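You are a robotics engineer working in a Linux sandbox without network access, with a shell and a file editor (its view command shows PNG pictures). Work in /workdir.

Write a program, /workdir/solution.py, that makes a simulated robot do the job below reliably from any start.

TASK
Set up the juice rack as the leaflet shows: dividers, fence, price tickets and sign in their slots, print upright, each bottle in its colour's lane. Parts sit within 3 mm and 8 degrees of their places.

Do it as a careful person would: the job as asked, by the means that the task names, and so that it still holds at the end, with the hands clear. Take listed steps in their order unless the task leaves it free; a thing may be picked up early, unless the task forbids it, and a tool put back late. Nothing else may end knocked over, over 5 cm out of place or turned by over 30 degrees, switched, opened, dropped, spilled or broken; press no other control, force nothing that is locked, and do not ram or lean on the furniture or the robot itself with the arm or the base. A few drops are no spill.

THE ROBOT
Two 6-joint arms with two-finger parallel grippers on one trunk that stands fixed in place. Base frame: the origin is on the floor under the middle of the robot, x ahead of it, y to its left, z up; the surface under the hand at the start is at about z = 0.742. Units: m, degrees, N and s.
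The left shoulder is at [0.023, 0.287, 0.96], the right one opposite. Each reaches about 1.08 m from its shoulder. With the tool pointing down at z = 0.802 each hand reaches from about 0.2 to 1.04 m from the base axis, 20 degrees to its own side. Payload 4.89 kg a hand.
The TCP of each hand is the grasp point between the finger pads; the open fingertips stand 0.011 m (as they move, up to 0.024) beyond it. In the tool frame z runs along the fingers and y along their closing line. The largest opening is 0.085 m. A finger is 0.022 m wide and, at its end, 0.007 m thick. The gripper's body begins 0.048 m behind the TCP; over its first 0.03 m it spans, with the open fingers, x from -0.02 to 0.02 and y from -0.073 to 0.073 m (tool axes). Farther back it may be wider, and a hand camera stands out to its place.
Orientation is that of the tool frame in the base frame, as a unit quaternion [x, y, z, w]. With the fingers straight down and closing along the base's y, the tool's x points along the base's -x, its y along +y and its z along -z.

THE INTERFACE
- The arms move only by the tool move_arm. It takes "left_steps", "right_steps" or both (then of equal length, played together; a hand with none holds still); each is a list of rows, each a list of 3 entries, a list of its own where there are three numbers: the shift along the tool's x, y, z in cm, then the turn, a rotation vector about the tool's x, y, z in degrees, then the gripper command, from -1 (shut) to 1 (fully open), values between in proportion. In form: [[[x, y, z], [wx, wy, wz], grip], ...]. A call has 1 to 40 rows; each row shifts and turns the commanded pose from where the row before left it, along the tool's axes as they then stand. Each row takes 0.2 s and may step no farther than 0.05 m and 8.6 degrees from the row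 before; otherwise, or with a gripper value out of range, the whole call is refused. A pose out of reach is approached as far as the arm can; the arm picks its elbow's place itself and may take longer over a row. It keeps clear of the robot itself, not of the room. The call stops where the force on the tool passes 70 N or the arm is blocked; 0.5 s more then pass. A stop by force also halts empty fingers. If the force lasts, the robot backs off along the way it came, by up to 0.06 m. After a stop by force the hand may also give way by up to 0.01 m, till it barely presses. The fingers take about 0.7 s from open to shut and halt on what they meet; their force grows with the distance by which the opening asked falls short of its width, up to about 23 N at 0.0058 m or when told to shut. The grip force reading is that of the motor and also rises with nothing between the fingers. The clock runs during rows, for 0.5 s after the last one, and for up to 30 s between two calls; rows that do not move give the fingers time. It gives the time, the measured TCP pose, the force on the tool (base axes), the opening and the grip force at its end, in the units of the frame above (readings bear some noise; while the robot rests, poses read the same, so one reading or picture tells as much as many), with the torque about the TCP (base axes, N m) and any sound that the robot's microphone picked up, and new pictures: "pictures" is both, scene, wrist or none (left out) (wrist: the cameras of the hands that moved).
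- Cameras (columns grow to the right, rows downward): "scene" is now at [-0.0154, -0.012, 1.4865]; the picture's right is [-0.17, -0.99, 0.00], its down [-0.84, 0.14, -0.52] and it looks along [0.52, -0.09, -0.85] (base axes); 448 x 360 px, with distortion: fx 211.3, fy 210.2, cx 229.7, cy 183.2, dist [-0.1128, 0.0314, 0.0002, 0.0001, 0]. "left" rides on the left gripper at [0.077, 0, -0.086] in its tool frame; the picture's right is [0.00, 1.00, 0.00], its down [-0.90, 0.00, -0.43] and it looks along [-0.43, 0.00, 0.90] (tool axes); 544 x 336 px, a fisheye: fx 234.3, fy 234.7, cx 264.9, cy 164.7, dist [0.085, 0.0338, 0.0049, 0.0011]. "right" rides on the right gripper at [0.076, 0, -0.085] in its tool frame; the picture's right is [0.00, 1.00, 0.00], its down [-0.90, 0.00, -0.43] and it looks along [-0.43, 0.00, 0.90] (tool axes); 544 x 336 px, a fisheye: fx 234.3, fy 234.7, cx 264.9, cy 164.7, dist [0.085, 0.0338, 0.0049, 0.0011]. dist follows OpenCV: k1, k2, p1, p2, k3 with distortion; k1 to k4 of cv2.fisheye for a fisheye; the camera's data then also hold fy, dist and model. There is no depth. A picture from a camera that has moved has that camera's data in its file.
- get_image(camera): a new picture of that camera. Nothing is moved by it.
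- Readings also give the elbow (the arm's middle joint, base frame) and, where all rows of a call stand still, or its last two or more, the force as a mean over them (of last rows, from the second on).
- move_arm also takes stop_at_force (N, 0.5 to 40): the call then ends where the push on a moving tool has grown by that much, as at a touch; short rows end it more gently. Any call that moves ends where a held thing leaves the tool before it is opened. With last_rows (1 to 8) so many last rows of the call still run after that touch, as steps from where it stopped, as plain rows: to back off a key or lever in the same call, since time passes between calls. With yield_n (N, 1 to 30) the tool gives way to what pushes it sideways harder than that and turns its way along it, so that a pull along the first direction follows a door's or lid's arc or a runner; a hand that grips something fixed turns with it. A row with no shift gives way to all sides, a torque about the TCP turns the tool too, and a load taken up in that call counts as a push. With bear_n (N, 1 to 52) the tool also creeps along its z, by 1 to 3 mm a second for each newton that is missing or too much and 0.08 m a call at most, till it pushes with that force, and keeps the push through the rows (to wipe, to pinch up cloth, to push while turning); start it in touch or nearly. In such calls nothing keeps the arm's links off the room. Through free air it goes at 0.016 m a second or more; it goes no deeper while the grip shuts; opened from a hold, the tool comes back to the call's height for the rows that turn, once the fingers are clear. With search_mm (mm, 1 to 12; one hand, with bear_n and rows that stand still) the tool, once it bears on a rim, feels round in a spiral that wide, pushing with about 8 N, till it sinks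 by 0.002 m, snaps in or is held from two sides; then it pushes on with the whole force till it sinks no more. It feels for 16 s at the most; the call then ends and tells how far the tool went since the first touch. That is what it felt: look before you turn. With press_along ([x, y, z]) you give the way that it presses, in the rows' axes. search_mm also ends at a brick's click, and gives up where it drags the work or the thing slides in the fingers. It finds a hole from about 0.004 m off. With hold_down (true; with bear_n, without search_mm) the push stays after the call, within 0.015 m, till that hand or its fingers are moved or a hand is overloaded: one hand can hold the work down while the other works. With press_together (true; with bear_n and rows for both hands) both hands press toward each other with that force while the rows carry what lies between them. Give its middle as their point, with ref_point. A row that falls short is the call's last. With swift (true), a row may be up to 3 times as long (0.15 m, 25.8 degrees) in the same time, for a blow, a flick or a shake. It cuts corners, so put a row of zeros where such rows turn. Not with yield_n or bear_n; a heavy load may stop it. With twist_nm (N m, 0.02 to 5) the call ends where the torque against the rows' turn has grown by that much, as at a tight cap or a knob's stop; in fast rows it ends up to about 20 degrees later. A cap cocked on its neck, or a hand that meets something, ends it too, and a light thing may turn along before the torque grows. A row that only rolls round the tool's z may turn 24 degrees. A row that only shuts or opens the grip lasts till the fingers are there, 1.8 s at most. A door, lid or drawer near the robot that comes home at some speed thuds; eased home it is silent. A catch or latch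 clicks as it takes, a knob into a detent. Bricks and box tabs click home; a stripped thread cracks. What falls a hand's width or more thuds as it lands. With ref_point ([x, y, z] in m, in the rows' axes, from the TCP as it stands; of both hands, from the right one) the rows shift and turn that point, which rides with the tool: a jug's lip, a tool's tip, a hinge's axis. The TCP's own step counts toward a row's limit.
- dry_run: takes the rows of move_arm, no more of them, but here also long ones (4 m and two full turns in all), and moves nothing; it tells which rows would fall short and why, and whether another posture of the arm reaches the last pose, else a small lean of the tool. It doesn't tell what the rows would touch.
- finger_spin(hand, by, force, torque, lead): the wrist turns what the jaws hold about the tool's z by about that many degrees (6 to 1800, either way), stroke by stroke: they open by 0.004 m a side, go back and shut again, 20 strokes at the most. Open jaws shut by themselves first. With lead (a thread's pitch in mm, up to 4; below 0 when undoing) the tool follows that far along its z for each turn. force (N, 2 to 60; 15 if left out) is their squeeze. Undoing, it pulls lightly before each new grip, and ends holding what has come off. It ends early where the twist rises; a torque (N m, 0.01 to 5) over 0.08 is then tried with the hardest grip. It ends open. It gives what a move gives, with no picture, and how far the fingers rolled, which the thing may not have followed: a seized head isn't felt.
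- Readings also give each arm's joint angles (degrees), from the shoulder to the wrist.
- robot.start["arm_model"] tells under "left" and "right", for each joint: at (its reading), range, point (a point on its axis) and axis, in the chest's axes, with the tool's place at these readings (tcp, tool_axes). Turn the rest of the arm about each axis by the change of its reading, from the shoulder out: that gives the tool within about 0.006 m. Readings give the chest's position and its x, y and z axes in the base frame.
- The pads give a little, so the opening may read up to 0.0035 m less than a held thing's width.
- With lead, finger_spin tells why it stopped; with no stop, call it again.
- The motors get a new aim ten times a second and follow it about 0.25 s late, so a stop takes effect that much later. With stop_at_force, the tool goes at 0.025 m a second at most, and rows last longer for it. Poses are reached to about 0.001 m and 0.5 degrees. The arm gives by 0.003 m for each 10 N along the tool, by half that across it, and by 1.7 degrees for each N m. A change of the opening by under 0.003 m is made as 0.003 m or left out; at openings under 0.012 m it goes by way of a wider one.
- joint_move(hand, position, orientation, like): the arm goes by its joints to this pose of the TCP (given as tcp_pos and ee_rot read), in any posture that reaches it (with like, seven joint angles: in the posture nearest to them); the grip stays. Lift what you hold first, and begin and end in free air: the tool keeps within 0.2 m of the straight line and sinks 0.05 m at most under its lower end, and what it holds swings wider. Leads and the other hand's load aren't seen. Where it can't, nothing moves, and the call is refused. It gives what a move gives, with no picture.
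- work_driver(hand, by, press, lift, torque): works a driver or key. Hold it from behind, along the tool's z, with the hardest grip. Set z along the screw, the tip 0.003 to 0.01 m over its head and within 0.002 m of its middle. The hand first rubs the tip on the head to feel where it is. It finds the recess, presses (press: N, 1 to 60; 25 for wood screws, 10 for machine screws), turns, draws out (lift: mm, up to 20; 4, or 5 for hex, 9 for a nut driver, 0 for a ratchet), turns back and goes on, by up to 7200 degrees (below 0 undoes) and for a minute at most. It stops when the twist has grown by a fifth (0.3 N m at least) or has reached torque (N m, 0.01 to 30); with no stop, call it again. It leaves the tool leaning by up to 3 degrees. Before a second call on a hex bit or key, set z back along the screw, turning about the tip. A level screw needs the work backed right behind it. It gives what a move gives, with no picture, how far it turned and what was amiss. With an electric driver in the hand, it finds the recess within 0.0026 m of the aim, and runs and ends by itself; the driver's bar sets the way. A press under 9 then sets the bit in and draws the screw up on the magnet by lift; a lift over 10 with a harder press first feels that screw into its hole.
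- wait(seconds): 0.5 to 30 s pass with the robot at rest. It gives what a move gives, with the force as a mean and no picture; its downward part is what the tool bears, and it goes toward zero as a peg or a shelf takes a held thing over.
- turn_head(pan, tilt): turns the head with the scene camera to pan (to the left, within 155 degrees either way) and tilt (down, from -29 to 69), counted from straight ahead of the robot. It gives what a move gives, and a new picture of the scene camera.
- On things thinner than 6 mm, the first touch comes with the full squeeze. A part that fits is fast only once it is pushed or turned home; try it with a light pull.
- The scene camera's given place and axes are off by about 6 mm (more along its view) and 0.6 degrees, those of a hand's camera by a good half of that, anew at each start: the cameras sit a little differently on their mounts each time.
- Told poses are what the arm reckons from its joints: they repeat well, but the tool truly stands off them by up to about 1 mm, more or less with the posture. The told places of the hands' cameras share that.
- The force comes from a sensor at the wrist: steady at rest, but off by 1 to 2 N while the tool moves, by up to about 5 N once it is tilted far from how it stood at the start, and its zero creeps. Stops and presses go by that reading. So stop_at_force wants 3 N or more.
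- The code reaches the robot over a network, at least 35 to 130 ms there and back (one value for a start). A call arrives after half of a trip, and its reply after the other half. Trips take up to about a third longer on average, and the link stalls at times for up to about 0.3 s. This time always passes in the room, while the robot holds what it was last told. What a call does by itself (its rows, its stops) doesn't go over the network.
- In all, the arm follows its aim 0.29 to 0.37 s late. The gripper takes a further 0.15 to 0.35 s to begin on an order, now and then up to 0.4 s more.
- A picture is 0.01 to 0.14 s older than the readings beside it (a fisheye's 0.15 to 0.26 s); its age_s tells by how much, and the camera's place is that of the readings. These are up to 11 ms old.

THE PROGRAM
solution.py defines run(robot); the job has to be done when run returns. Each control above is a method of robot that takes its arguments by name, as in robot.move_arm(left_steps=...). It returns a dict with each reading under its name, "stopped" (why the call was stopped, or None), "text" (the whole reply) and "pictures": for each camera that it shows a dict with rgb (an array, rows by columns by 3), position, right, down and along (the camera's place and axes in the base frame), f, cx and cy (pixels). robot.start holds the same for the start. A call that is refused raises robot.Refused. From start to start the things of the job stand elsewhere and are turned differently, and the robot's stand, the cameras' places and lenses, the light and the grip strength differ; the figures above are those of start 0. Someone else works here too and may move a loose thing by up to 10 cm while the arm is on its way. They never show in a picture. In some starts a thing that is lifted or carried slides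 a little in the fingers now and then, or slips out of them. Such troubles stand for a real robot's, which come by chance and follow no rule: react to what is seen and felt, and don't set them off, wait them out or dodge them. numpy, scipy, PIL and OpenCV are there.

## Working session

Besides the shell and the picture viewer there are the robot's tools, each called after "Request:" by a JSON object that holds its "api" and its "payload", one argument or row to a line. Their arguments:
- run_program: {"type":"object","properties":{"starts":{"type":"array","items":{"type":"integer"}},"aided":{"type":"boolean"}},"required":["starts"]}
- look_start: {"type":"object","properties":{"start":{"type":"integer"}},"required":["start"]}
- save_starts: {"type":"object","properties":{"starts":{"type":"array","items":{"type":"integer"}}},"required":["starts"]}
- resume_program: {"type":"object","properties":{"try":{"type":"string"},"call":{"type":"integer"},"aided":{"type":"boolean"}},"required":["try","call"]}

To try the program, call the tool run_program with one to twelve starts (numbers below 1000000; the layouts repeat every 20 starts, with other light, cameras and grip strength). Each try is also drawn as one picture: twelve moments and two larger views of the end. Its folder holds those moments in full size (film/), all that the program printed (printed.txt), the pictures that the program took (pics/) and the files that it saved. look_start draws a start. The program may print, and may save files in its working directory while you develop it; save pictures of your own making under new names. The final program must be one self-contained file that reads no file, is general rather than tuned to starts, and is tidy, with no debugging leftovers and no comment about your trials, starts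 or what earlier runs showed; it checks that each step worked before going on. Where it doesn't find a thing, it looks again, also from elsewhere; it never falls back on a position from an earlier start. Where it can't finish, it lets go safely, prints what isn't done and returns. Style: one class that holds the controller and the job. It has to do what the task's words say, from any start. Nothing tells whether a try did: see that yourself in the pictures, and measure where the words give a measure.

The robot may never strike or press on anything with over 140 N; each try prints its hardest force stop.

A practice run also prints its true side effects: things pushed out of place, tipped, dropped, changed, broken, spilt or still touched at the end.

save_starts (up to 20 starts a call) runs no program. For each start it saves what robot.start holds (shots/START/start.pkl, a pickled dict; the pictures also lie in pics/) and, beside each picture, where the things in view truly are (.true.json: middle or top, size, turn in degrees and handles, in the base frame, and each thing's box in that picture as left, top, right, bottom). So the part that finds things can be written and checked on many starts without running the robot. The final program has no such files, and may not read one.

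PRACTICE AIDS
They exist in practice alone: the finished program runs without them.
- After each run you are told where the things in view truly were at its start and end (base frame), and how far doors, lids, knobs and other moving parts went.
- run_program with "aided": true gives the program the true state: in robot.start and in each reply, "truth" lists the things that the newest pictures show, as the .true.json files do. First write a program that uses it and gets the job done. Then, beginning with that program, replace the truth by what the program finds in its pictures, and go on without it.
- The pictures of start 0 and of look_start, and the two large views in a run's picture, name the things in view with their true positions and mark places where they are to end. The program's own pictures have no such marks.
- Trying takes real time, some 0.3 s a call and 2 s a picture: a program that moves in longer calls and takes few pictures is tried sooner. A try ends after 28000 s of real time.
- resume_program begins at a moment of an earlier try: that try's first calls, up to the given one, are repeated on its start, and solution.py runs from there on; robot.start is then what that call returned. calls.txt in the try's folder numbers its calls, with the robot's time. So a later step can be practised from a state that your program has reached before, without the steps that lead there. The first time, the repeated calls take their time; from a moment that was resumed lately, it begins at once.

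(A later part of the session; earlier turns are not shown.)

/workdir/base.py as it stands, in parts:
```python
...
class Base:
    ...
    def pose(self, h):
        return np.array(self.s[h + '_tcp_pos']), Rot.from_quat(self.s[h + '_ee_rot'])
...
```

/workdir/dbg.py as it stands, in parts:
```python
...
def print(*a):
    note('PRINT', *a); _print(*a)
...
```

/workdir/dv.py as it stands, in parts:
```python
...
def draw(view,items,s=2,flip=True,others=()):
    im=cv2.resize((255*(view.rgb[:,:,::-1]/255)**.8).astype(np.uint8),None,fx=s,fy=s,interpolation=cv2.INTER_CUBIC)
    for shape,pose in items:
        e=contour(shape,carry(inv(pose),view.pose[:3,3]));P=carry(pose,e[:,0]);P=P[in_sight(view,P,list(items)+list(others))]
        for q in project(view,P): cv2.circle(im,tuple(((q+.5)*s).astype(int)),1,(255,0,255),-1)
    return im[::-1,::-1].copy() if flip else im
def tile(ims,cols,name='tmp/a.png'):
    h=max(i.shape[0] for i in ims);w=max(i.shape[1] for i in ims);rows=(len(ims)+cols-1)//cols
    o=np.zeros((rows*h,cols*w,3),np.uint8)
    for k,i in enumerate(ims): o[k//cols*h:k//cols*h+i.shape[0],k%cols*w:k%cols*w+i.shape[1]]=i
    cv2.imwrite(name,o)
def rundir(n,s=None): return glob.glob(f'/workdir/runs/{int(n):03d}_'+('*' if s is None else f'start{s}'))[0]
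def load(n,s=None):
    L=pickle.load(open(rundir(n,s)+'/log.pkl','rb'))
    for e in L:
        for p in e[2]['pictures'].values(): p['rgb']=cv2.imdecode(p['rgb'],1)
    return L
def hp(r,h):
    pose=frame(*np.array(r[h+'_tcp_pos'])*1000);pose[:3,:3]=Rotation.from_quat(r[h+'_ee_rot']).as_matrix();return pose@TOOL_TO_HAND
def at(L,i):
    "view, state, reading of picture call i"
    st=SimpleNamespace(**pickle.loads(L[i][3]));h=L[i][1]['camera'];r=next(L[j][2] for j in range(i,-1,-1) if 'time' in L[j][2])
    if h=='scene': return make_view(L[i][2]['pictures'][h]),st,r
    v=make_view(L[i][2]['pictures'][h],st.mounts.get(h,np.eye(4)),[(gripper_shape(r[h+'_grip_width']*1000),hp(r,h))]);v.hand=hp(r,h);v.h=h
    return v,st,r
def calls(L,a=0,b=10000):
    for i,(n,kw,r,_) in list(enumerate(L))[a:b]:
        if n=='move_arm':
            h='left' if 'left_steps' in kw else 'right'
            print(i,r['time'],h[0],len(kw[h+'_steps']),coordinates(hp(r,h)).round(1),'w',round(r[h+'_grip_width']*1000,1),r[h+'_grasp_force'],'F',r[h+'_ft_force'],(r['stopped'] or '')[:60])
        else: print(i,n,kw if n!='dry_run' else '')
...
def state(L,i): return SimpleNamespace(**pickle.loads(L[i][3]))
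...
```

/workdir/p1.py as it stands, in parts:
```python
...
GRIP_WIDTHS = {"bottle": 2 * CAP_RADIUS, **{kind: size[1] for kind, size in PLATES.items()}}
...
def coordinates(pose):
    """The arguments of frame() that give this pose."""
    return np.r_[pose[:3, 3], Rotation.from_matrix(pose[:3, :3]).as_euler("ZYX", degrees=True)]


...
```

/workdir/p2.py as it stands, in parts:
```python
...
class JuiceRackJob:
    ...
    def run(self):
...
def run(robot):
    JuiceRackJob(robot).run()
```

Request:
{"api": "run_program", "payload": {
  "starts": [5,6,8,9,10,11,12,13,14,15,16,17],
  "aided": true
}}

```text
start 5: the program ran to its end; ended at 570 s after 261 calls; force stops 0; side effects: none; picture: runs/013_start5/film.png
truly, at the start (base frame, m): grey juice rack middle [0.44, -0.032, 0.804], turned -14.0 degrees; red sign middle [0.569, 0.202, 0.781], turned -2.0 degrees; clear fence middle [0.567, 0.157, 0.779], turned -2.0 degrees; white divider middle [0.604, 0.111, 0.775], turned -2.0 degrees; white divider middle [0.491, 0.114, 0.775], turned -2.0 degrees; pink price ticket middle [0.401, 0.117, 0.767], turned -2.0 degrees; yellow price ticket middle [0.424, 0.207, 0.767], turned -2.0 degrees; green price ticket middle [0.422, 0.162, 0.767], turned -2.0 degrees; pink juice bottle middle [0.573, -0.18, 0.803], turned -104.0 degrees; pink juice bottle middle [0.451, -0.252, 0.803], turned -95.0 degrees; yellow juice bottle middle [0.513, -0.249, 0.803], turned -87.0 degrees; yellow juice bottle middle [0.447, -0.187, 0.803], turned -61.0 degrees; green juice bottle middle [0.576, -0.246, 0.803], turned -70.0 degrees; green juice bottle middle [0.51, -0.183, 0.803], turned -78.0 degrees; bottle tray middle [0.512, -0.216, 0.756], turned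 -87.0 degrees; folded orange t-shirt middle [0.399, -0.425, 0.771], turned -89.0 degrees
truly, at the end (base frame, m): grey juice rack middle [0.44, -0.032, 0.804], turned -14.0 degrees; red sign middle [0.458, 0.037, 0.888], turned -14.0 degrees; clear fence middle [0.429, -0.079, 0.78], turned -14.0 degrees; white divider middle [0.472, -0.03, 0.776], turned 76.0 degrees; white divider middle [0.413, -0.016, 0.776], turned 76.0 degrees; pink price ticket middle [0.366, -0.083, 0.768], turned -14.0 degrees; yellow price ticket middle [0.425, -0.097, 0.768], turned -14.0 degrees; green price ticket middle [0.482, -0.113, 0.768], turned -14.0 degrees; pink juice bottle middle [0.379, -0.033, 0.815], turned -105.0 degrees; pink juice bottle middle [0.391, 0.02, 0.815], turned -95.0 degrees; yellow juice bottle middle [0.436, -0.049, 0.815], turned -87.0 degrees; yellow juice bottle middle [0.45, 0.005, 0.815], turned -61.0 degrees; green juice bottle middle [0.494, -0.062, 0.815], turned -70.0 degrees; green juice bottle middle [0.507, -0.009, 0.815], turned -78.0 degrees; silver stem middle [0.6, 0.438, 0.796], turned 90.0 degrees; folded orange t-shirt middle [0.399, -0.425, 0.771], turned -89.0 degrees
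yellow ticket: the yellow ticket left the fingers
real 903

start 6: the program ran to its end; ended at 588 s after 267 calls; force stops 0; side effects: none; picture: runs/013_start6/film.png
truly, at the start (base frame, m): grey juice rack middle [0.489, -0.109, 0.804], turned -2.0 degrees; red sign middle [0.626, 0.152, 0.781], turned -3.0 degrees; clear fence middle [0.624, 0.107, 0.779], turned -3.0 degrees; white divider middle [0.659, 0.06, 0.775], turned -3.0 degrees; white divider middle [0.546, 0.066, 0.775], turned -3.0 degrees; pink price ticket middle [0.457, 0.071, 0.767], turned -3.0 degrees; yellow price ticket middle [0.481, 0.16, 0.767], turned -3.0 degrees; green price ticket middle [0.479, 0.115, 0.767], turned -3.0 degrees; pink juice bottle middle [0.589, -0.239, 0.803], turned -107.0 degrees; pink juice bottle middle [0.463, -0.306, 0.803], turned -98.0 degrees; yellow juice bottle middle [0.526, -0.306, 0.803], turned -90.0 degrees; yellow juice bottle middle [0.463, -0.24, 0.803], turned -64.0 degrees; green juice bottle middle [0.589, -0.305, 0.803], turned -73.0 degrees; green juice bottle middle [0.526, -0.24, 0.803], turned -81.0 degrees; grey parts holder middle [0.574, 0.11, 0.75], turned -93.0 degrees; silver foot middle [0.614, 0.245, 0.761], turned 90.0 degrees
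truly, at the end (base frame, m): grey juice rack middle [0.489, -0.109, 0.804], turned -2.0 degrees; red sign middle [0.492, -0.038, 0.888], turned -2.0 degrees; clear fence middle [0.488, -0.158, 0.78], turned -1.0 degrees; white divider middle [0.52, -0.101, 0.776], turned 88.0 degrees; white divider middle [0.46, -0.099, 0.776], turned 88.0 degrees; pink price ticket middle [0.427, -0.175, 0.768], turned -2.0 degrees; yellow price ticket middle [0.488, -0.178, 0.768], turned -2.0 degrees; green price ticket middle [0.547, -0.18, 0.768], turned -2.0 degrees; pink juice bottle middle [0.43, -0.069, 0.815], turned -106.0 degrees; pink juice bottle middle [0.429, -0.125, 0.815], turned -98.0 degrees; yellow juice bottle middle [0.488, -0.126, 0.815], turned -90.0 degrees; yellow juice bottle middle [0.49, -0.072, 0.815], turned -64.0 degrees; green juice bottle middle [0.551, -0.074, 0.815], turned -72.0 degrees; green juice bottle middle [0.549, -0.128, 0.815], turned -81.0 degrees; silver stem middle [0.65, 0.388, 0.796], turned 90.0 degrees; red ticket holder middle [0.622, 0.332, 0.766], turned -180.0 degrees
pink bottle: it is not seen sitting in its place
real 946

start 8: the program ran to its end; ended at 557 s after 262 calls; force stops 0; side effects: none; picture: runs/013_start8/film.png
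truly, at the start (base frame, m): grey juice rack middle [0.371, 0.068, 0.804], turned 99.0 degrees; red sign middle [0.479, 0.308, 0.781], turned 1.0 degrees; clear fence middle [0.48, 0.263, 0.779], turned 1.0 degrees; white divider middle [0.519, 0.218, 0.775], turned 1.0 degrees; white divider middle [0.406, 0.216, 0.775], turned 1.0 degrees; pink price ticket middle [0.316, 0.214, 0.767], turned 1.0 degrees; yellow price ticket middle [0.334, 0.304, 0.767], turned 1.0 degrees; green price ticket middle [0.335, 0.259, 0.767], turned 1.0 degrees; pink juice bottle middle [0.482, -0.097, 0.803], turned -107.0 degrees; pink juice bottle middle [0.356, -0.163, 0.803], turned -98.0 degrees; yellow juice bottle middle [0.419, -0.163, 0.803], turned -90.0 degrees; yellow juice bottle middle [0.356, -0.097, 0.803], turned -64.0 degrees; green juice bottle middle [0.482, -0.163, 0.803], turned -73.0 degrees; green juice bottle middle [0.419, -0.097, 0.803], turned -81.0 degrees; silver foot middle [0.514, 0.395, 0.761], turned 90.0 degrees; red ticket holder middle [0.522, 0.482, 0.766], turned 180.0 degrees
truly, at the end (base frame, m): grey juice rack middle [0.371, 0.068, 0.804], turned 99.0 degrees; red sign middle [0.301, 0.056, 0.888], turned -81.0 degrees; clear fence middle [0.42, 0.075, 0.78], turned -81.0 degrees; white divider middle [0.358, 0.096, 0.776], turned 9.0 degrees; white divider middle [0.367, 0.037, 0.776], turned 9.0 degrees; pink price ticket middle [0.449, 0.019, 0.768], turned -81.0 degrees; yellow price ticket middle [0.438, 0.078, 0.768], turned -81.0 degrees; green price ticket middle [0.43, 0.137, 0.768], turned -81.0 degrees; pink juice bottle middle [0.345, 0.002, 0.815], turned -107.0 degrees; pink juice bottle middle [0.397, 0.011, 0.815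], turned -98.0 degrees; yellow juice bottle middle [0.335, 0.062, 0.815], turned -90.0 degrees; yellow juice bottle middle [0.388, 0.069, 0.815], turned -64.0 degrees; green juice bottle middle [0.377, 0.129, 0.815], turned -73.0 degrees; green juice bottle middle [0.325, 0.12, 0.815], turned -86.0 degrees; silver stem middle [0.55, 0.538, 0.796], turned 90.0 degrees; red ticket holder middle [0.522, 0.482, 0.766], turned 180.0 degrees
fence: the fence left the fingers
real 911

start 9: the program ran to its end; ended at 196 s after 99 calls; force stops 0; side effects: none; picture: runs/013_start9/film.png
truly, at the start (base frame, m): grey juice rack middle [0.45, -0.117, 0.804], turned -87.0 degrees; red sign middle [0.469, 0.115, 0.781], turned 0.0 degrees; clear fence middle [0.469, 0.07, 0.779], turned 0.0 degrees; white divider middle [0.507, 0.025, 0.775], turned 0.0 degrees; white divider middle [0.394, 0.025, 0.775], turned 0.0 degrees; pink price ticket middle [0.304, 0.025, 0.767], turned 0.0 degrees; yellow price ticket middle [0.324, 0.115, 0.767], turned 0.0 degrees; green price ticket middle [0.324, 0.07, 0.767], turned 0.0 degrees; pink juice bottle middle [0.485, -0.286, 0.803], turned -111.0 degrees; pink juice bottle middle [0.355, -0.343, 0.803], turned -102.0 degrees; yellow juice bottle middle [0.418, -0.348, 0.803], turned -94.0 degrees; yellow juice bottle middle [0.359, -0.277, 0.803], turned -68.0 degrees; green juice bottle middle [0.481, -0.352, 0.803], turned -77.0 degrees; green juice bottle middle [0.422, -0.282, 0.803], turned -85.0 degrees; grey parts holder middle [0.419, 0.07, 0.75], turned -90.0 degrees; silver foot middle [0.514, 0.195, 0.761], turned 90.0 degrees
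truly, at the end (base frame, m): grey juice rack middle [0.45, -0.117, 0.804], turned -87.0 degrees; red sign middle [0.469, 0.115, 0.781], turned 0.0 degrees; clear fence middle [0.469, 0.07, 0.779], turned 0.0 degrees; white divider middle [0.461, -0.146, 0.776], turned 3.0 degrees; white divider middle [0.458, -0.068, 0.787], turned 2.0 degrees; pink price ticket middle [0.304, 0.025, 0.767], turned 0.0 degrees; yellow price ticket middle [0.324, 0.115, 0.767], turned 0.0 degrees; green price ticket middle [0.324, 0.07, 0.767], turned 0.0 degrees; pink juice bottle middle [0.485, -0.286, 0.803], turned -111.0 degrees; pink juice bottle middle [0.355, -0.343, 0.803], turned -102.0 degrees; yellow juice bottle middle [0.418, -0.348, 0.803], turned -94.0 degrees; yellow juice bottle middle [0.359, -0.277, 0.803], turned -68.0 degrees; green juice bottle middle [0.481, -0.352, 0.803], turned -77.0 degrees; green juice bottle middle [0.422, -0.282, 0.803], turned -85.0 degrees; silver stem middle [0.55, 0.338, 0.796], turned 90.0 degrees; red ticket holder middle [0.522, 0.282, 0.766], turned -180.0 degrees
divider: the divider left the fingers
divider: no divider is in sight
divider: no divider is in sight
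divider: no divider is in sight
divider: no divider is in sight
divider: no divider is in sight
divider: no divider is in sight
Giving up: the divider could not be put in its place. Not done: divider, fence, green bottle, yellow bottle, pink bottle, green bottle, yellow bottle, pink bottle, green ticket, yellow ticket, pink ticket, sign.
real 370

start 10: the program ran to its end; ended at 698 s after 324 calls; force stops 0; side effects: none; picture: runs/013_start10/film.png
truly, at the start (base frame, m): grey juice rack middle [0.652, -0.016, 0.804], turned 171.0 degrees; red sign middle [0.669, 0.215, 0.781], turned 0.0 degrees; clear fence middle [0.669, 0.17, 0.779], turned 0.0 degrees; white divider middle [0.707, 0.125, 0.775], turned 0.0 degrees; white divider middle [0.594, 0.125, 0.775], turned 0.0 degrees; pink price ticket middle [0.504, 0.125, 0.767], turned 0.0 degrees; yellow price ticket middle [0.524, 0.215, 0.767], turned 0.0 degrees; green price ticket middle [0.524, 0.17, 0.767], turned 0.0 degrees; pink juice bottle middle [0.661, -0.185, 0.803], turned -103.0 degrees; pink juice bottle middle [0.539, -0.259, 0.803], turned -94.0 degrees; yellow juice bottle middle [0.602, -0.255, 0.803], turned -86.0 degrees; yellow juice bottle middle [0.535, -0.193, 0.803], turned -60.0 degrees; green juice bottle middle [0.665, -0.251, 0.803], turned -69.0 degrees; green juice bottle middle [0.598, -0.189, 0.803], turned -77.0 degrees; bottle tray middle [0.6, -0.222, 0.756], turned -86.0 degrees; folded orange t-shirt middle [0.549, -0.425, 0.771], turned -89.0 degrees
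truly, at the end (base frame, m): grey juice rack middle [0.652, -0.016, 0.804], turned 171.0 degrees; red sign middle [0.641, -0.086, 0.888], turned -9.0 degrees; clear fence middle [0.66, 0.032, 0.78], turned -9.0 degrees; white divider middle [0.62, -0.02, 0.776], turned 81.0 degrees; white divider middle [0.679, -0.029, 0.776], turned 81.0 degrees; pink price ticket middle [0.722, 0.043, 0.768], turned -9.0 degrees; yellow price ticket middle [0.663, 0.052, 0.768], turned -9.0 degrees; green price ticket middle [0.603, 0.062, 0.768], turned -9.0 degrees; pink juice bottle middle [0.706, -0.063, 0.815], turned -103.0 degrees; pink juice bottle middle [0.713, -0.009, 0.815], turned -95.0 degrees; yellow juice bottle middle [0.645, -0.053, 0.815], turned -86.0 degrees; yellow juice bottle middle [0.655, 0.001, 0.815], turned -60.0 degrees; green juice bottle middle [0.596, 0.011, 0.815], turned -69.0 degrees; green juice bottle middle [0.586, -0.044, 0.815], turned -77.0 degrees; silver stem middle [0.75, 0.438, 0.796], turned 90.0 degrees; red ticket holder middle [0.722, 0.382, 0.766], turned 180.0 degrees
fence: the fence is not where it was
fence: the slot's end was not felt
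yellow bottle: it is not seen sitting in its place
pink bottle: it is not seen sitting in its place
green ticket: the green ticket left the fingers
real 1111

start 11: the program ran to its end; ended at 608 s after 279 calls; force stops 0; side effects: none; picture: runs/013_start11/film.png
truly, at the start (base frame, m): grey juice rack middle [0.51, -0.001, 0.804], turned -174.0 degrees; red sign middle [0.469, 0.215, 0.781], turned 0.0 degrees; clear fence middle [0.469, 0.17, 0.779], turned 0.0 degrees; white divider middle [0.507, 0.125, 0.775], turned 0.0 degrees; white divider middle [0.394, 0.125, 0.775], turned 0.0 degrees; pink price ticket middle [0.304, 0.125, 0.767], turned 0.0 degrees; yellow price ticket middle [0.324, 0.215, 0.767], turned 0.0 degrees; green price ticket middle [0.324, 0.17, 0.767], turned 0.0 degrees; pink juice bottle middle [0.514, -0.173, 0.803], turned -102.0 degrees; pink juice bottle middle [0.394, -0.25, 0.803], turned -93.0 degrees; yellow juice bottle middle [0.457, -0.244, 0.803], turned -85.0 degrees; yellow juice bottle middle [0.389, -0.184, 0.803], turned -59.0 degrees; green juice bottle middle [0.52, -0.239, 0.803], turned -68.0 degrees; green juice bottle middle [0.451, -0.179, 0.803], turned -76.0 degrees; rack leaflet middle [0.8, -0.038, 0.873], turned -91.0 degrees; silver foot middle [0.514, 0.295, 0.761], turned 90.0 degrees
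truly, at the end (base frame, m): grey juice rack middle [0.51, -0.001, 0.804], turned -174.0 degrees; red sign middle [0.519, -0.072, 0.888], turned 6.0 degrees; clear fence middle [0.505, 0.048, 0.78], turned 6.0 degrees; white divider middle [0.481, -0.013, 0.776], turned -84.0 degrees; white divider middle [0.541, -0.007, 0.776], turned -84.0 degrees; pink price ticket middle [0.563, 0.074, 0.768], turned 6.0 degrees; yellow price ticket middle [0.503, 0.067, 0.768], turned 6.0 degrees; green price ticket middle [0.443, 0.061, 0.768], turned 6.0 degrees; pink juice bottle middle [0.569, 0.022, 0.815], turned -102.0 degrees; pink juice bottle middle [0.575, -0.033, 0.815], turned -93.0 degrees; yellow juice bottle middle [0.515, -0.038, 0.815], turned -85.0 degrees; yellow juice bottle middle [0.508, 0.015, 0.815], turned -59.0 degrees; green juice bottle middle [0.449, 0.008, 0.815], turned -72.0 degrees; green juice bottle middle [0.455, -0.046, 0.815], turned -77.0 degrees; silver stem middle [0.55, 0.438, 0.796], turned 90.0 degrees; red ticket holder middle [0.522, 0.382, 0.766], turned 180.0 degrees
green bottle: the green bottle left the fingers
yellow ticket: the slot's end was not felt
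yellow ticket: the slot's end was not felt
real 1032

start 12: the program ran to its end; ended at 306 s after 132 calls; force stops 0; side effects: none; picture: runs/013_start12/film.png
truly, at the start (base frame, m): grey juice rack middle [0.585, -0.076, 0.804], turned 22.0 degrees; red sign middle [0.566, 0.161, 0.781], turned 1.0 degrees; clear fence middle [0.567, 0.116, 0.779], turned 1.0 degrees; white divider middle [0.607, 0.072, 0.775], turned 1.0 degrees; white divider middle [0.494, 0.069, 0.775], turned 1.0 degrees; pink price ticket middle [0.404, 0.067, 0.767], turned 1.0 degrees; yellow price ticket middle [0.421, 0.158, 0.767], turned 1.0 degrees; green price ticket middle [0.423, 0.113, 0.767], turned 1.0 degrees; pink juice bottle middle [0.579, -0.239, 0.803], turned -105.0 degrees; pink juice bottle middle [0.456, -0.309, 0.803], turned -96.0 degrees; yellow juice bottle middle [0.519, -0.307, 0.803], turned -88.0 degrees; yellow juice bottle middle [0.453, -0.243, 0.803], turned -62.0 degrees; green juice bottle middle [0.582, -0.305, 0.803], turned -71.0 degrees; green juice bottle middle [0.516, -0.241, 0.803], turned -79.0 degrees; grey parts holder middle [0.518, 0.115, 0.75], turned -89.0 degrees; orange t-shirt middle [0.731, -0.48, 0.762], its own corners (two of the hem, then the upper outer ends) [[0.681, -0.503, 0.743], [0.735, -0.474, 0.742], [0.764, -0.542, 0.741], [0.687, -0.365, 0.741]], the middle of its top edge [0.776, -0.445, 0.742], 22% lying open
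truly, at the end (base frame, m): grey juice rack middle [0.585, -0.076, 0.804], turned 22.0 degrees; red sign middle [0.566, 0.161, 0.781], turned 1.0 degrees; clear fence middle [0.603, -0.121, 0.78], turned 22.0 degrees; white divider middle [0.609, -0.057, 0.776], turned -68.0 degrees; white divider middle [0.554, -0.079, 0.776], turned -68.0 degrees; pink price ticket middle [0.404, 0.067, 0.767], turned 1.0 degrees; yellow price ticket middle [0.421, 0.158, 0.767], turned 1.0 degrees; green price ticket middle [0.423, 0.113, 0.767], turned 1.0 degrees; pink juice bottle middle [0.579, -0.239, 0.803], turned -105.0 degrees; pink juice bottle middle [0.456, -0.309, 0.803], turned -96.0 degrees; yellow juice bottle middle [0.519, -0.307, 0.803], turned -88.0 degrees; yellow juice bottle middle [0.453, -0.243, 0.803], turned -62.0 degrees; green juice bottle middle [0.582, -0.305, 0.803], turned -71.0 degrees; green juice bottle middle [0.516, -0.241, 0.803], turned -79.0 degrees; silver stem middle [0.65, 0.388, 0.796], turned 90.0 degrees; red ticket holder middle [0.622, 0.332, 0.766], turned -180.0 degrees
fence: the arm fell short
fence: the arm fell short
fence: the arm fell short
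fence: the arm fell short
fence: the arm fell short
fence: the arm fell short
fence: the arm fell short
Giving up: the fence could not be put in its place. Not done: fence, green bottle, yellow bottle, pink bottle, green bottle, yellow bottle, pink bottle, green ticket, yellow ticket, pink ticket, sign.
real 540

start 13: the program ran to its end; ended at 626 s after 289 calls; force stops 0; side effects: none; picture: runs/013_start13/film.png
truly, at the start (base frame, m): grey juice rack middle [0.464, -0.053, 0.804], turned -172.0 degrees; red sign middle [0.46, 0.199, 0.781], turned 2.0 degrees; clear fence middle [0.462, 0.154, 0.779], turned 2.0 degrees; white divider middle [0.502, 0.11, 0.775], turned 2.0 degrees; white divider middle [0.389, 0.106, 0.775], turned 2.0 degrees; pink price ticket middle [0.299, 0.102, 0.767], turned 2.0 degrees; yellow price ticket middle [0.316, 0.193, 0.767], turned 2.0 degrees; green price ticket middle [0.317, 0.148, 0.767], turned 2.0 degrees; pink juice bottle middle [0.482, -0.197, 0.803], turned -107.0 degrees; pink juice bottle middle [0.356, -0.263, 0.803], turned -98.0 degrees; yellow juice bottle middle [0.419, -0.263, 0.803], turned -90.0 degrees; yellow juice bottle middle [0.356, -0.197, 0.803], turned -64.0 degrees; green juice bottle middle [0.482, -0.263, 0.803], turned -73.0 degrees; green juice bottle middle [0.419, -0.197, 0.803], turned -81.0 degrees; grey parts holder middle [0.412, 0.152, 0.75], turned -88.0 degrees; silver foot middle [0.514, 0.295, 0.761], turned 90.0 degrees
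truly, at the end (base frame, m): grey juice rack middle [0.464, -0.053, 0.804], turned -172.0 degrees; red sign middle [0.473, -0.123, 0.888], turned 8.0 degrees; clear fence middle [0.458, -0.004, 0.78], turned 8.0 degrees; white divider middle [0.435, -0.066, 0.776], turned -82.0 degrees; white divider middle [0.493, -0.058, 0.776], turned -82.0 degrees; pink price ticket middle [0.514, 0.023, 0.768], turned 8.0 degrees; yellow price ticket middle [0.455, 0.016, 0.768], turned 8.0 degrees; green price ticket middle [0.395, 0.008, 0.768], turned 8.0 degrees; pink juice bottle middle [0.528, -0.083, 0.815], turned -107.0 degrees; pink juice bottle middle [0.52, -0.029, 0.815], turned -98.0 degrees; yellow juice bottle middle [0.467, -0.09, 0.815], turned -90.0 degrees; yellow juice bottle middle [0.462, -0.037, 0.815], turned -64.0 degrees; green juice bottle middle [0.409, -0.099, 0.815], turned -73.0 degrees; green juice bottle middle [0.401, -0.044, 0.815], turned -80.0 degrees; silver stem middle [0.55, 0.438, 0.796], turned 90.0 degrees; red ticket holder middle [0.522, 0.382, 0.766], turned 180.0 degrees
pink bottle: it is not seen sitting in its place
pink bottle: it is not seen sitting in its place
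real 1034

start 14: the program ran to its end; ended at 740 s after 361 calls; force stops 0; side effects: none; picture: runs/013_start14/film.png
truly, at the start (base frame, m): grey juice rack middle [0.493, -0.04, 0.804], turned -11.0 degrees; red sign middle [0.484, 0.208, 0.781], turned -1.0 degrees; clear fence middle [0.483, 0.163, 0.779], turned -1.0 degrees; white divider middle [0.52, 0.117, 0.775], turned -1.0 degrees; white divider middle [0.407, 0.119, 0.775], turned -1.0 degrees; pink price ticket middle [0.317, 0.121, 0.767], turned -1.0 degrees; yellow price ticket middle [0.339, 0.211, 0.767], turned -1.0 degrees; green price ticket middle [0.338, 0.166, 0.767], turned -1.0 degrees; pink juice bottle middle [0.494, -0.192, 0.803], turned -107.0 degrees; pink juice bottle middle [0.367, -0.257, 0.803], turned -98.0 degrees; yellow juice bottle middle [0.43, -0.257, 0.803], turned -90.0 degrees; yellow juice bottle middle [0.368, -0.191, 0.803], turned -64.0 degrees; green juice bottle middle [0.493, -0.258, 0.803], turned -73.0 degrees; green juice bottle middle [0.431, -0.191, 0.803], turned -81.0 degrees; orange t-shirt middle [0.631, -0.43, 0.762], its own corners (two of the hem, then the upper outer ends) [[0.58, -0.453, 0.743], [0.635, -0.424, 0.742], [0.663, -0.492, 0.741], [0.587, -0.315, 0.741]], the middle of its top edge [0.676, -0.395, 0.742], 22% lying open; silver foot middle [0.514, 0.295, 0.761], turned 90.0 degrees
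truly, at the end (base frame, m): grey juice rack middle [0.493, -0.04, 0.804], turned -11.0 degrees; red sign middle [0.507, 0.03, 0.888], turned -11.0 degrees; clear fence middle [0.484, -0.088, 0.78], turned -11.0 degrees; white divider middle [0.524, -0.037, 0.776], turned 79.0 degrees; white divider middle [0.466, -0.026, 0.776], turned 79.0 degrees; pink price ticket middle [0.421, -0.096, 0.768], turned -11.0 degrees; yellow price ticket middle [0.48, -0.108, 0.768], turned -11.0 degrees; green price ticket middle [0.539, -0.119, 0.768], turned -11.0 degrees; pink juice bottle middle [0.431, -0.045, 0.815], turned -107.0 degrees; pink juice bottle middle [0.441, 0.009, 0.815], turned -98.0 degrees; yellow juice bottle middle [0.5, -0.003, 0.815], turned -92.0 degrees; yellow juice bottle middle [0.49, -0.056, 0.815], turned -64.0 degrees; green juice bottle middle [0.548, -0.068, 0.815], turned -74.0 degrees; green juice bottle middle [0.559, -0.014, 0.815], turned -81.0 degrees; silver stem middle [0.55, 0.438, 0.796], turned 90.0 degrees; red ticket holder middle [0.522, 0.382, 0.766], turned 180.0 degrees
yellow bottle: it is not seen sitting in its place
yellow bottle: it is not seen sitting in its place
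yellow bottle: it is not seen sitting in its place
pink bottle: it is not seen sitting in its place
yellow bottle: it is not seen sitting in its place
pink bottle: it is not seen sitting in its place
real 1238

start 15: the program ran to its end; ended at 536 s after 249 calls; force stops 0; side effects: none; picture: runs/013_start15/film.png
truly, at the start (base frame, m): grey juice rack middle [0.359, -0.02, 0.804], turned -15.0 degrees; red sign middle [0.469, 0.215, 0.781], turned 0.0 degrees; clear fence middle [0.469, 0.17, 0.779], turned 0.0 degrees; white divider middle [0.507, 0.125, 0.775], turned 0.0 degrees; white divider middle [0.394, 0.125, 0.775], turned 0.0 degrees; pink price ticket middle [0.304, 0.125, 0.767], turned 0.0 degrees; yellow price ticket middle [0.324, 0.215, 0.767], turned 0.0 degrees; green price ticket middle [0.324, 0.17, 0.767], turned 0.0 degrees; pink juice bottle middle [0.516, -0.196, 0.803], turned -107.0 degrees; pink juice bottle middle [0.39, -0.261, 0.803], turned -98.0 degrees; yellow juice bottle middle [0.453, -0.262, 0.803], turned -90.0 degrees; yellow juice bottle middle [0.39, -0.195, 0.803], turned -64.0 degrees; green juice bottle middle [0.516, -0.262, 0.803], turned -73.0 degrees; green juice bottle middle [0.453, -0.196, 0.803], turned -81.0 degrees; silver foot middle [0.514, 0.295, 0.761], turned 90.0 degrees; grey parts holder middle [0.419, 0.17, 0.75], turned -90.0 degrees
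truly, at the end (base frame, m): grey juice rack middle [0.359, -0.02, 0.804], turned -15.0 degrees; red sign middle [0.377, 0.049, 0.888], turned -15.0 degrees; clear fence middle [0.347, -0.067, 0.78], turned -15.0 degrees; white divider middle [0.39, -0.019, 0.776], turned 75.0 degrees; white divider middle [0.332, -0.004, 0.776], turned 75.0 degrees; pink price ticket middle [0.283, -0.07, 0.773], turned -15.0 degrees; yellow price ticket middle [0.341, -0.085, 0.768], turned -15.0 degrees; green price ticket middle [0.399, -0.101, 0.768], turned -15.0 degrees; pink juice bottle middle [0.296, -0.021, 0.815], turned -107.0 degrees; pink juice bottle middle [0.31, 0.032, 0.815], turned -98.0 degrees; yellow juice bottle middle [0.367, 0.016, 0.815], turned -90.0 degrees; yellow juice bottle middle [0.354, -0.036, 0.815], turned -64.0 degrees; green juice bottle middle [0.427, 0.001, 0.815], turned -73.0 degrees; green juice bottle middle [0.412, -0.051, 0.815], turned -81.0 degrees; silver stem middle [0.55, 0.438, 0.796], turned 90.0 degrees; red ticket holder middle [0.522, 0.382, 0.766], turned -180.0 degrees
real 880

start 16: the program ran to its end; ended at 583 s after 282 calls; force stops 0; side effects: none; picture: runs/013_start16/film.png
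truly, at the start (base frame, m): grey juice rack middle [0.508, -0.081, 0.804], turned 26.0 degrees; red sign middle [0.519, 0.165, 0.781], turned 0.0 degrees; clear fence middle [0.519, 0.12, 0.779], turned 0.0 degrees; white divider middle [0.557, 0.075, 0.775], turned 0.0 degrees; white divider middle [0.444, 0.075, 0.775], turned 0.0 degrees; pink price ticket middle [0.354, 0.075, 0.767], turned 0.0 degrees; yellow price ticket middle [0.374, 0.165, 0.767], turned 0.0 degrees; green price ticket middle [0.374, 0.12, 0.767], turned 0.0 degrees; pink juice bottle middle [0.532, -0.247, 0.803], turned -107.0 degrees; pink juice bottle middle [0.406, -0.313, 0.803], turned -98.0 degrees; yellow juice bottle middle [0.469, -0.313, 0.803], turned -90.0 degrees; yellow juice bottle middle [0.406, -0.247, 0.803], turned -64.0 degrees; green juice bottle middle [0.532, -0.313, 0.803], turned -73.0 degrees; green juice bottle middle [0.469, -0.247, 0.803], turned -81.0 degrees; folded orange t-shirt middle [0.399, -0.475, 0.771], turned -89.0 degrees; bottle tray middle [0.469, -0.28, 0.756], turned -90.0 degrees
truly, at the end (base frame, m): grey juice rack middle [0.508, -0.081, 0.804], turned 26.0 degrees; red sign middle [0.519, 0.165, 0.781], turned 0.0 degrees; clear fence middle [0.529, -0.124, 0.78], turned 26.0 degrees; white divider middle [0.531, -0.059, 0.776], turned -64.0 degrees; white divider middle [0.477, -0.086, 0.776], turned -64.0 degrees; pink price ticket middle [0.354, 0.075, 0.767], turned 0.0 degrees; yellow price ticket middle [0.374, 0.165, 0.767], turned 0.0 degrees; green price ticket middle [0.373, 0.12, 0.767], turned 0.0 degrees; pink juice bottle middle [0.461, -0.123, 0.815], turned -107.0 degrees; pink juice bottle middle [0.438, -0.074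, 0.815], turned -98.0 degrees; yellow juice bottle middle [0.516, -0.096, 0.815], turned -91.0 degrees; yellow juice bottle middle [0.491, -0.047, 0.815], turned -64.0 degrees; green juice bottle middle [0.545, -0.021, 0.815], turned -73.0 degrees; green juice bottle middle [0.569, -0.07, 0.815], turned -81.0 degrees; silver stem middle [0.6, 0.388, 0.796], turned 90.0 degrees; red ticket holder middle [0.572, 0.332, 0.766], turned -180.0 degrees
divider: the divider left the fingers
pink bottle: it is not seen sitting in its place
green ticket: the green ticket left the fingers
green ticket: the green ticket is not where it was
green ticket: the rack is not where it was
green ticket: the arm fell short
green ticket: the arm fell short
green ticket: the arm fell short
green ticket: the arm fell short
Giving up: the green ticket could not be put in its place. Not done: green ticket, yellow ticket, pink ticket, sign.
real 932

start 17: the program ran to its end; ended at 267 s after 122 calls; force stops 0; side effects: none; picture: runs/013_start17/film.png
truly, at the start (base frame, m): grey juice rack middle [0.578, -0.078, 0.804], turned 146.0 degrees; red sign middle [0.519, 0.165, 0.781], turned 0.0 degrees; clear fence middle [0.519, 0.12, 0.779], turned 0.0 degrees; white divider middle [0.557, 0.075, 0.775], turned 0.0 degrees; white divider middle [0.444, 0.075, 0.775], turned 0.0 degrees; pink price ticket middle [0.354, 0.075, 0.767], turned 0.0 degrees; yellow price ticket middle [0.374, 0.165, 0.767], turned 0.0 degrees; green price ticket middle [0.374, 0.12, 0.767], turned 0.0 degrees; pink juice bottle middle [0.532, -0.247, 0.803], turned -107.0 degrees; pink juice bottle middle [0.406, -0.313, 0.803], turned -98.0 degrees; yellow juice bottle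 middle [0.469, -0.313, 0.803], turned -90.0 degrees; yellow juice bottle middle [0.406, -0.247, 0.803], turned -64.0 degrees; green juice bottle middle [0.532, -0.313, 0.803], turned -73.0 degrees; green juice bottle middle [0.469, -0.247, 0.803], turned -81.0 degrees; silver foot middle [0.564, 0.245, 0.761], turned 90.0 degrees; grey parts holder middle [0.469, 0.12, 0.75], turned -90.0 degrees
truly, at the end (base frame, m): grey juice rack middle [0.578, -0.078, 0.804], turned 146.0 degrees; red sign middle [0.519, 0.165, 0.781], turned 0.0 degrees; clear fence middle [0.52, 0.089, 0.759], turned 0.0 degrees; white divider middle [0.548, -0.069, 0.776], turned 56.0 degrees; white divider middle [0.598, -0.102, 0.776], turned 56.0 degrees; pink price ticket middle [0.354, 0.075, 0.767], turned 0.0 degrees; yellow price ticket middle [0.374, 0.165, 0.767], turned 0.0 degrees; green price ticket middle [0.374, 0.12, 0.767], turned 0.0 degrees; pink juice bottle middle [0.532, -0.247, 0.803], turned -107.0 degrees; pink juice bottle middle [0.406, -0.313, 0.803], turned -98.0 degrees; yellow juice bottle middle [0.469, -0.313, 0.803], turned -90.0 degrees; yellow juice bottle middle [0.406, -0.247, 0.803], turned -64.0 degrees; green juice bottle middle [0.532, -0.313, 0.803], turned -73.0 degrees; green juice bottle middle [0.469, -0.247, 0.803], turned -81.0 degrees; silver stem middle [0.6, 0.388, 0.796], turned 90.0 degrees; red ticket holder middle [0.572, 0.332, 0.766], turned 180.0 degrees
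fence: the fence left the fingers
fence: no fence is in sight
fence: no fence is in sight
fence: no fence is in sight
fence: no fence is in sight
fence: no fence is in sight
fence: no fence is in sight
Giving up: the fence could not be put in its place. Not done: fence, green bottle, yellow bottle, pink bottle, green bottle, yellow bottle, pink bottle, green ticket, yellow ticket, pink ticket, sign.
real 486
```

```bash
cd /workdir && python sc.py 13; cat > drops.py <<'E'
"usage: drops.py run...: the slip-outs"
from dv import *
for n in sys.argv[1:]:
  for d in sorted(glob.glob(f'/workdir/runs/{int(n):03d}_*')):
    L=pickle.load(open(d+'/log.pkl','rb'));t0=0
    for i in range(1,len(L)-1):
        a,b=state(L,i),state(L,i+1)
        if b.held and not a.held: t0=L[i][2]['time'];i0=i;H0=hp(L[i][2],b.hand)
        if a.held and not b.held and 'time' in L[i][2] and L[i][2][a.hand+'_grip_width']<0.3e-3*GRIP_WIDTHS[a.held.kind]:
            r=L[i][2];T=[t for t in r.get('truth',[]) if a.held.kind in t['name'] and (a.held.colour or '') in t['name'] and 'holder' not in t['name'] and 'tray' not in t['name']]
            t=min(T,key=lambda t:norm(np.array(t['centre'][:2])*1000-hp(r,a.hand)[:2,3])) if T else {}
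            print(d.split('/')[-1],i,a.held.name,'calls',i-i0,'dt',round(r['time']-t0,1),'moved',(hp(r,a.hand)-H0)[:3,3].round(),'pitch',coordinates(H0)[4].round(),(r['stopped'] or '')[11:18],'of',len(L[i][1][a.hand+'_steps']),'->',(np.array(t.get('centre',(0,0,0)))*1000-a.held.pose[:3,3]).round(),t.get('tilt'))
E
python drops.py 12 13
```

```text
Traceback (most recent call last):
  File "/workdir/sc.py", line 16, in <module>
    A=[score(n,s) for s in S]
       ~~~~~^^^^^
  File "/workdir/sc.py", line 7, in score
    R=frame(*np.array(rk['centre'][:2])*1000,742,coordinates(st.rack)[3]);out=[]
                                                 ~~~~~~~~~~~^^^^^^^^^
  File "/workdir/p1.py", line 49, in coordinates
    return np.r_[pose[:3, 3], Rotation.from_matrix(pose[:3, :3]).as_euler("ZYX", degrees=True)]
                 ~~~~^^^^^^^
TypeError: 'types.SimpleNamespace' object is not subscriptable
Traceback (most recent call last):
  File "/workdir/drops.py", line 12, in <module>
    print(d.split('/')[-1],i,a.held.name,'calls',i-i0,'dt',round(r['time']-t0,1),'moved',(hp(r,a.hand)-H0)[:3,3].round(),'pitch',coordinates(H0)[4].round(),(r['stopped'] or '')[11:18],'of',len(L[i][1][a.hand+'_steps']),'->',(np.array(t.get('centre',(0,0,0)))*1000-a.held.pose[:3,3]).round(),t.get('tilt'))
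                             ^^^^^^^^^^^
AttributeError: 'types.SimpleNamespace' object has no attribute 'name'
```

```bash
cd /workdir && cat > tmp/q.py <<'E'
import sys; sys.path.insert(0,'/workdir')
from dv import *
import re
ims=[]
for s,key in ((9,'left the fingers'),(17,'left the fingers')):
    L=load(13,s);i=[int(re.match(r'\[(\d+)',l)[1]) for l in open(rundir(13,s)+'/notes.txt') if key in l][0]
    for j in [j for j in range(i,len(L)) if L[j][0]=='get_image'][:2]:
        ims.append(draw(at(L,j)[0],[],1.5))
tile(ims,2)
for s in (12,16):
    L=load(13,s);i=[int(re.match(r'\[(\d+)',l)[1]) for l in open(rundir(13,s)+'/notes.txt') if 'PRINT' in l and 'short' in l][0]
    calls(L,i-2,i+3);print(L[i][2]['left_joint angles'],L[i][2]['text'].split('head pan')[1][:400]);print(np.array([r[0]+r[1] for r in L[i][1]['left_steps']]).sum(0),len(L[i][1]['left_steps']))
E
python tmp/q.py
```

```text
67 159.7 l 6 [657.4 -99.4 916.   21.7  -0.1  -0.1] w 84.8 0.0 F [-0.4, -0.4, -0.4] 
68 get_image {'camera': 'left'}
69 161.7 l 8 [ 688.8 -228.7  915.9   21.7   -0.2   -0. ] w 84.8 0.0 F [-0.1, -0.1, -0.9] 
70 165.9 l 17 [543.8  54.7 996.4 -60.   15.1  -0.1] w 84.8 0.0 F [-0.4, -0.7, 0.1] 
71 get_image {'camera': 'left'}
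[37.4, 74.3, 0.0, 3.5, 78.0, 90.1, 59.1] , tilt: [-9.7, 52.1]
[  1.94 -14.    -0.02  -0.03   0.02  -0.02] 8
246 504.0 l 13 [ 617.5 -101.6  916.5   26.     0.3   -0.2] w 84.8 0.0 F [0.5, 0.7, -0.2] 
247 get_image {'camera': 'left'}
248 505.7 l 7 [ 713.  -205.7  916.    26.    -0.1   -0.4] w 84.8 0.0 F [0.4, 0.8, 0.0] 
249 509.4 l 14 [505.6 113.6 996.4  59.6  15.   -0.1] w 84.8 0.1 F [0.9, -0.5, -0.1] 
250 get_image {'camera': 'left'}
[35.2, 74.8, 0.0, 2.5, 77.7, 89.9, 61.2] , tilt: [-15.3, 49.9]
[ -4.14 -14.06   0.03  -0.04  -0.07   0.07] 7
```

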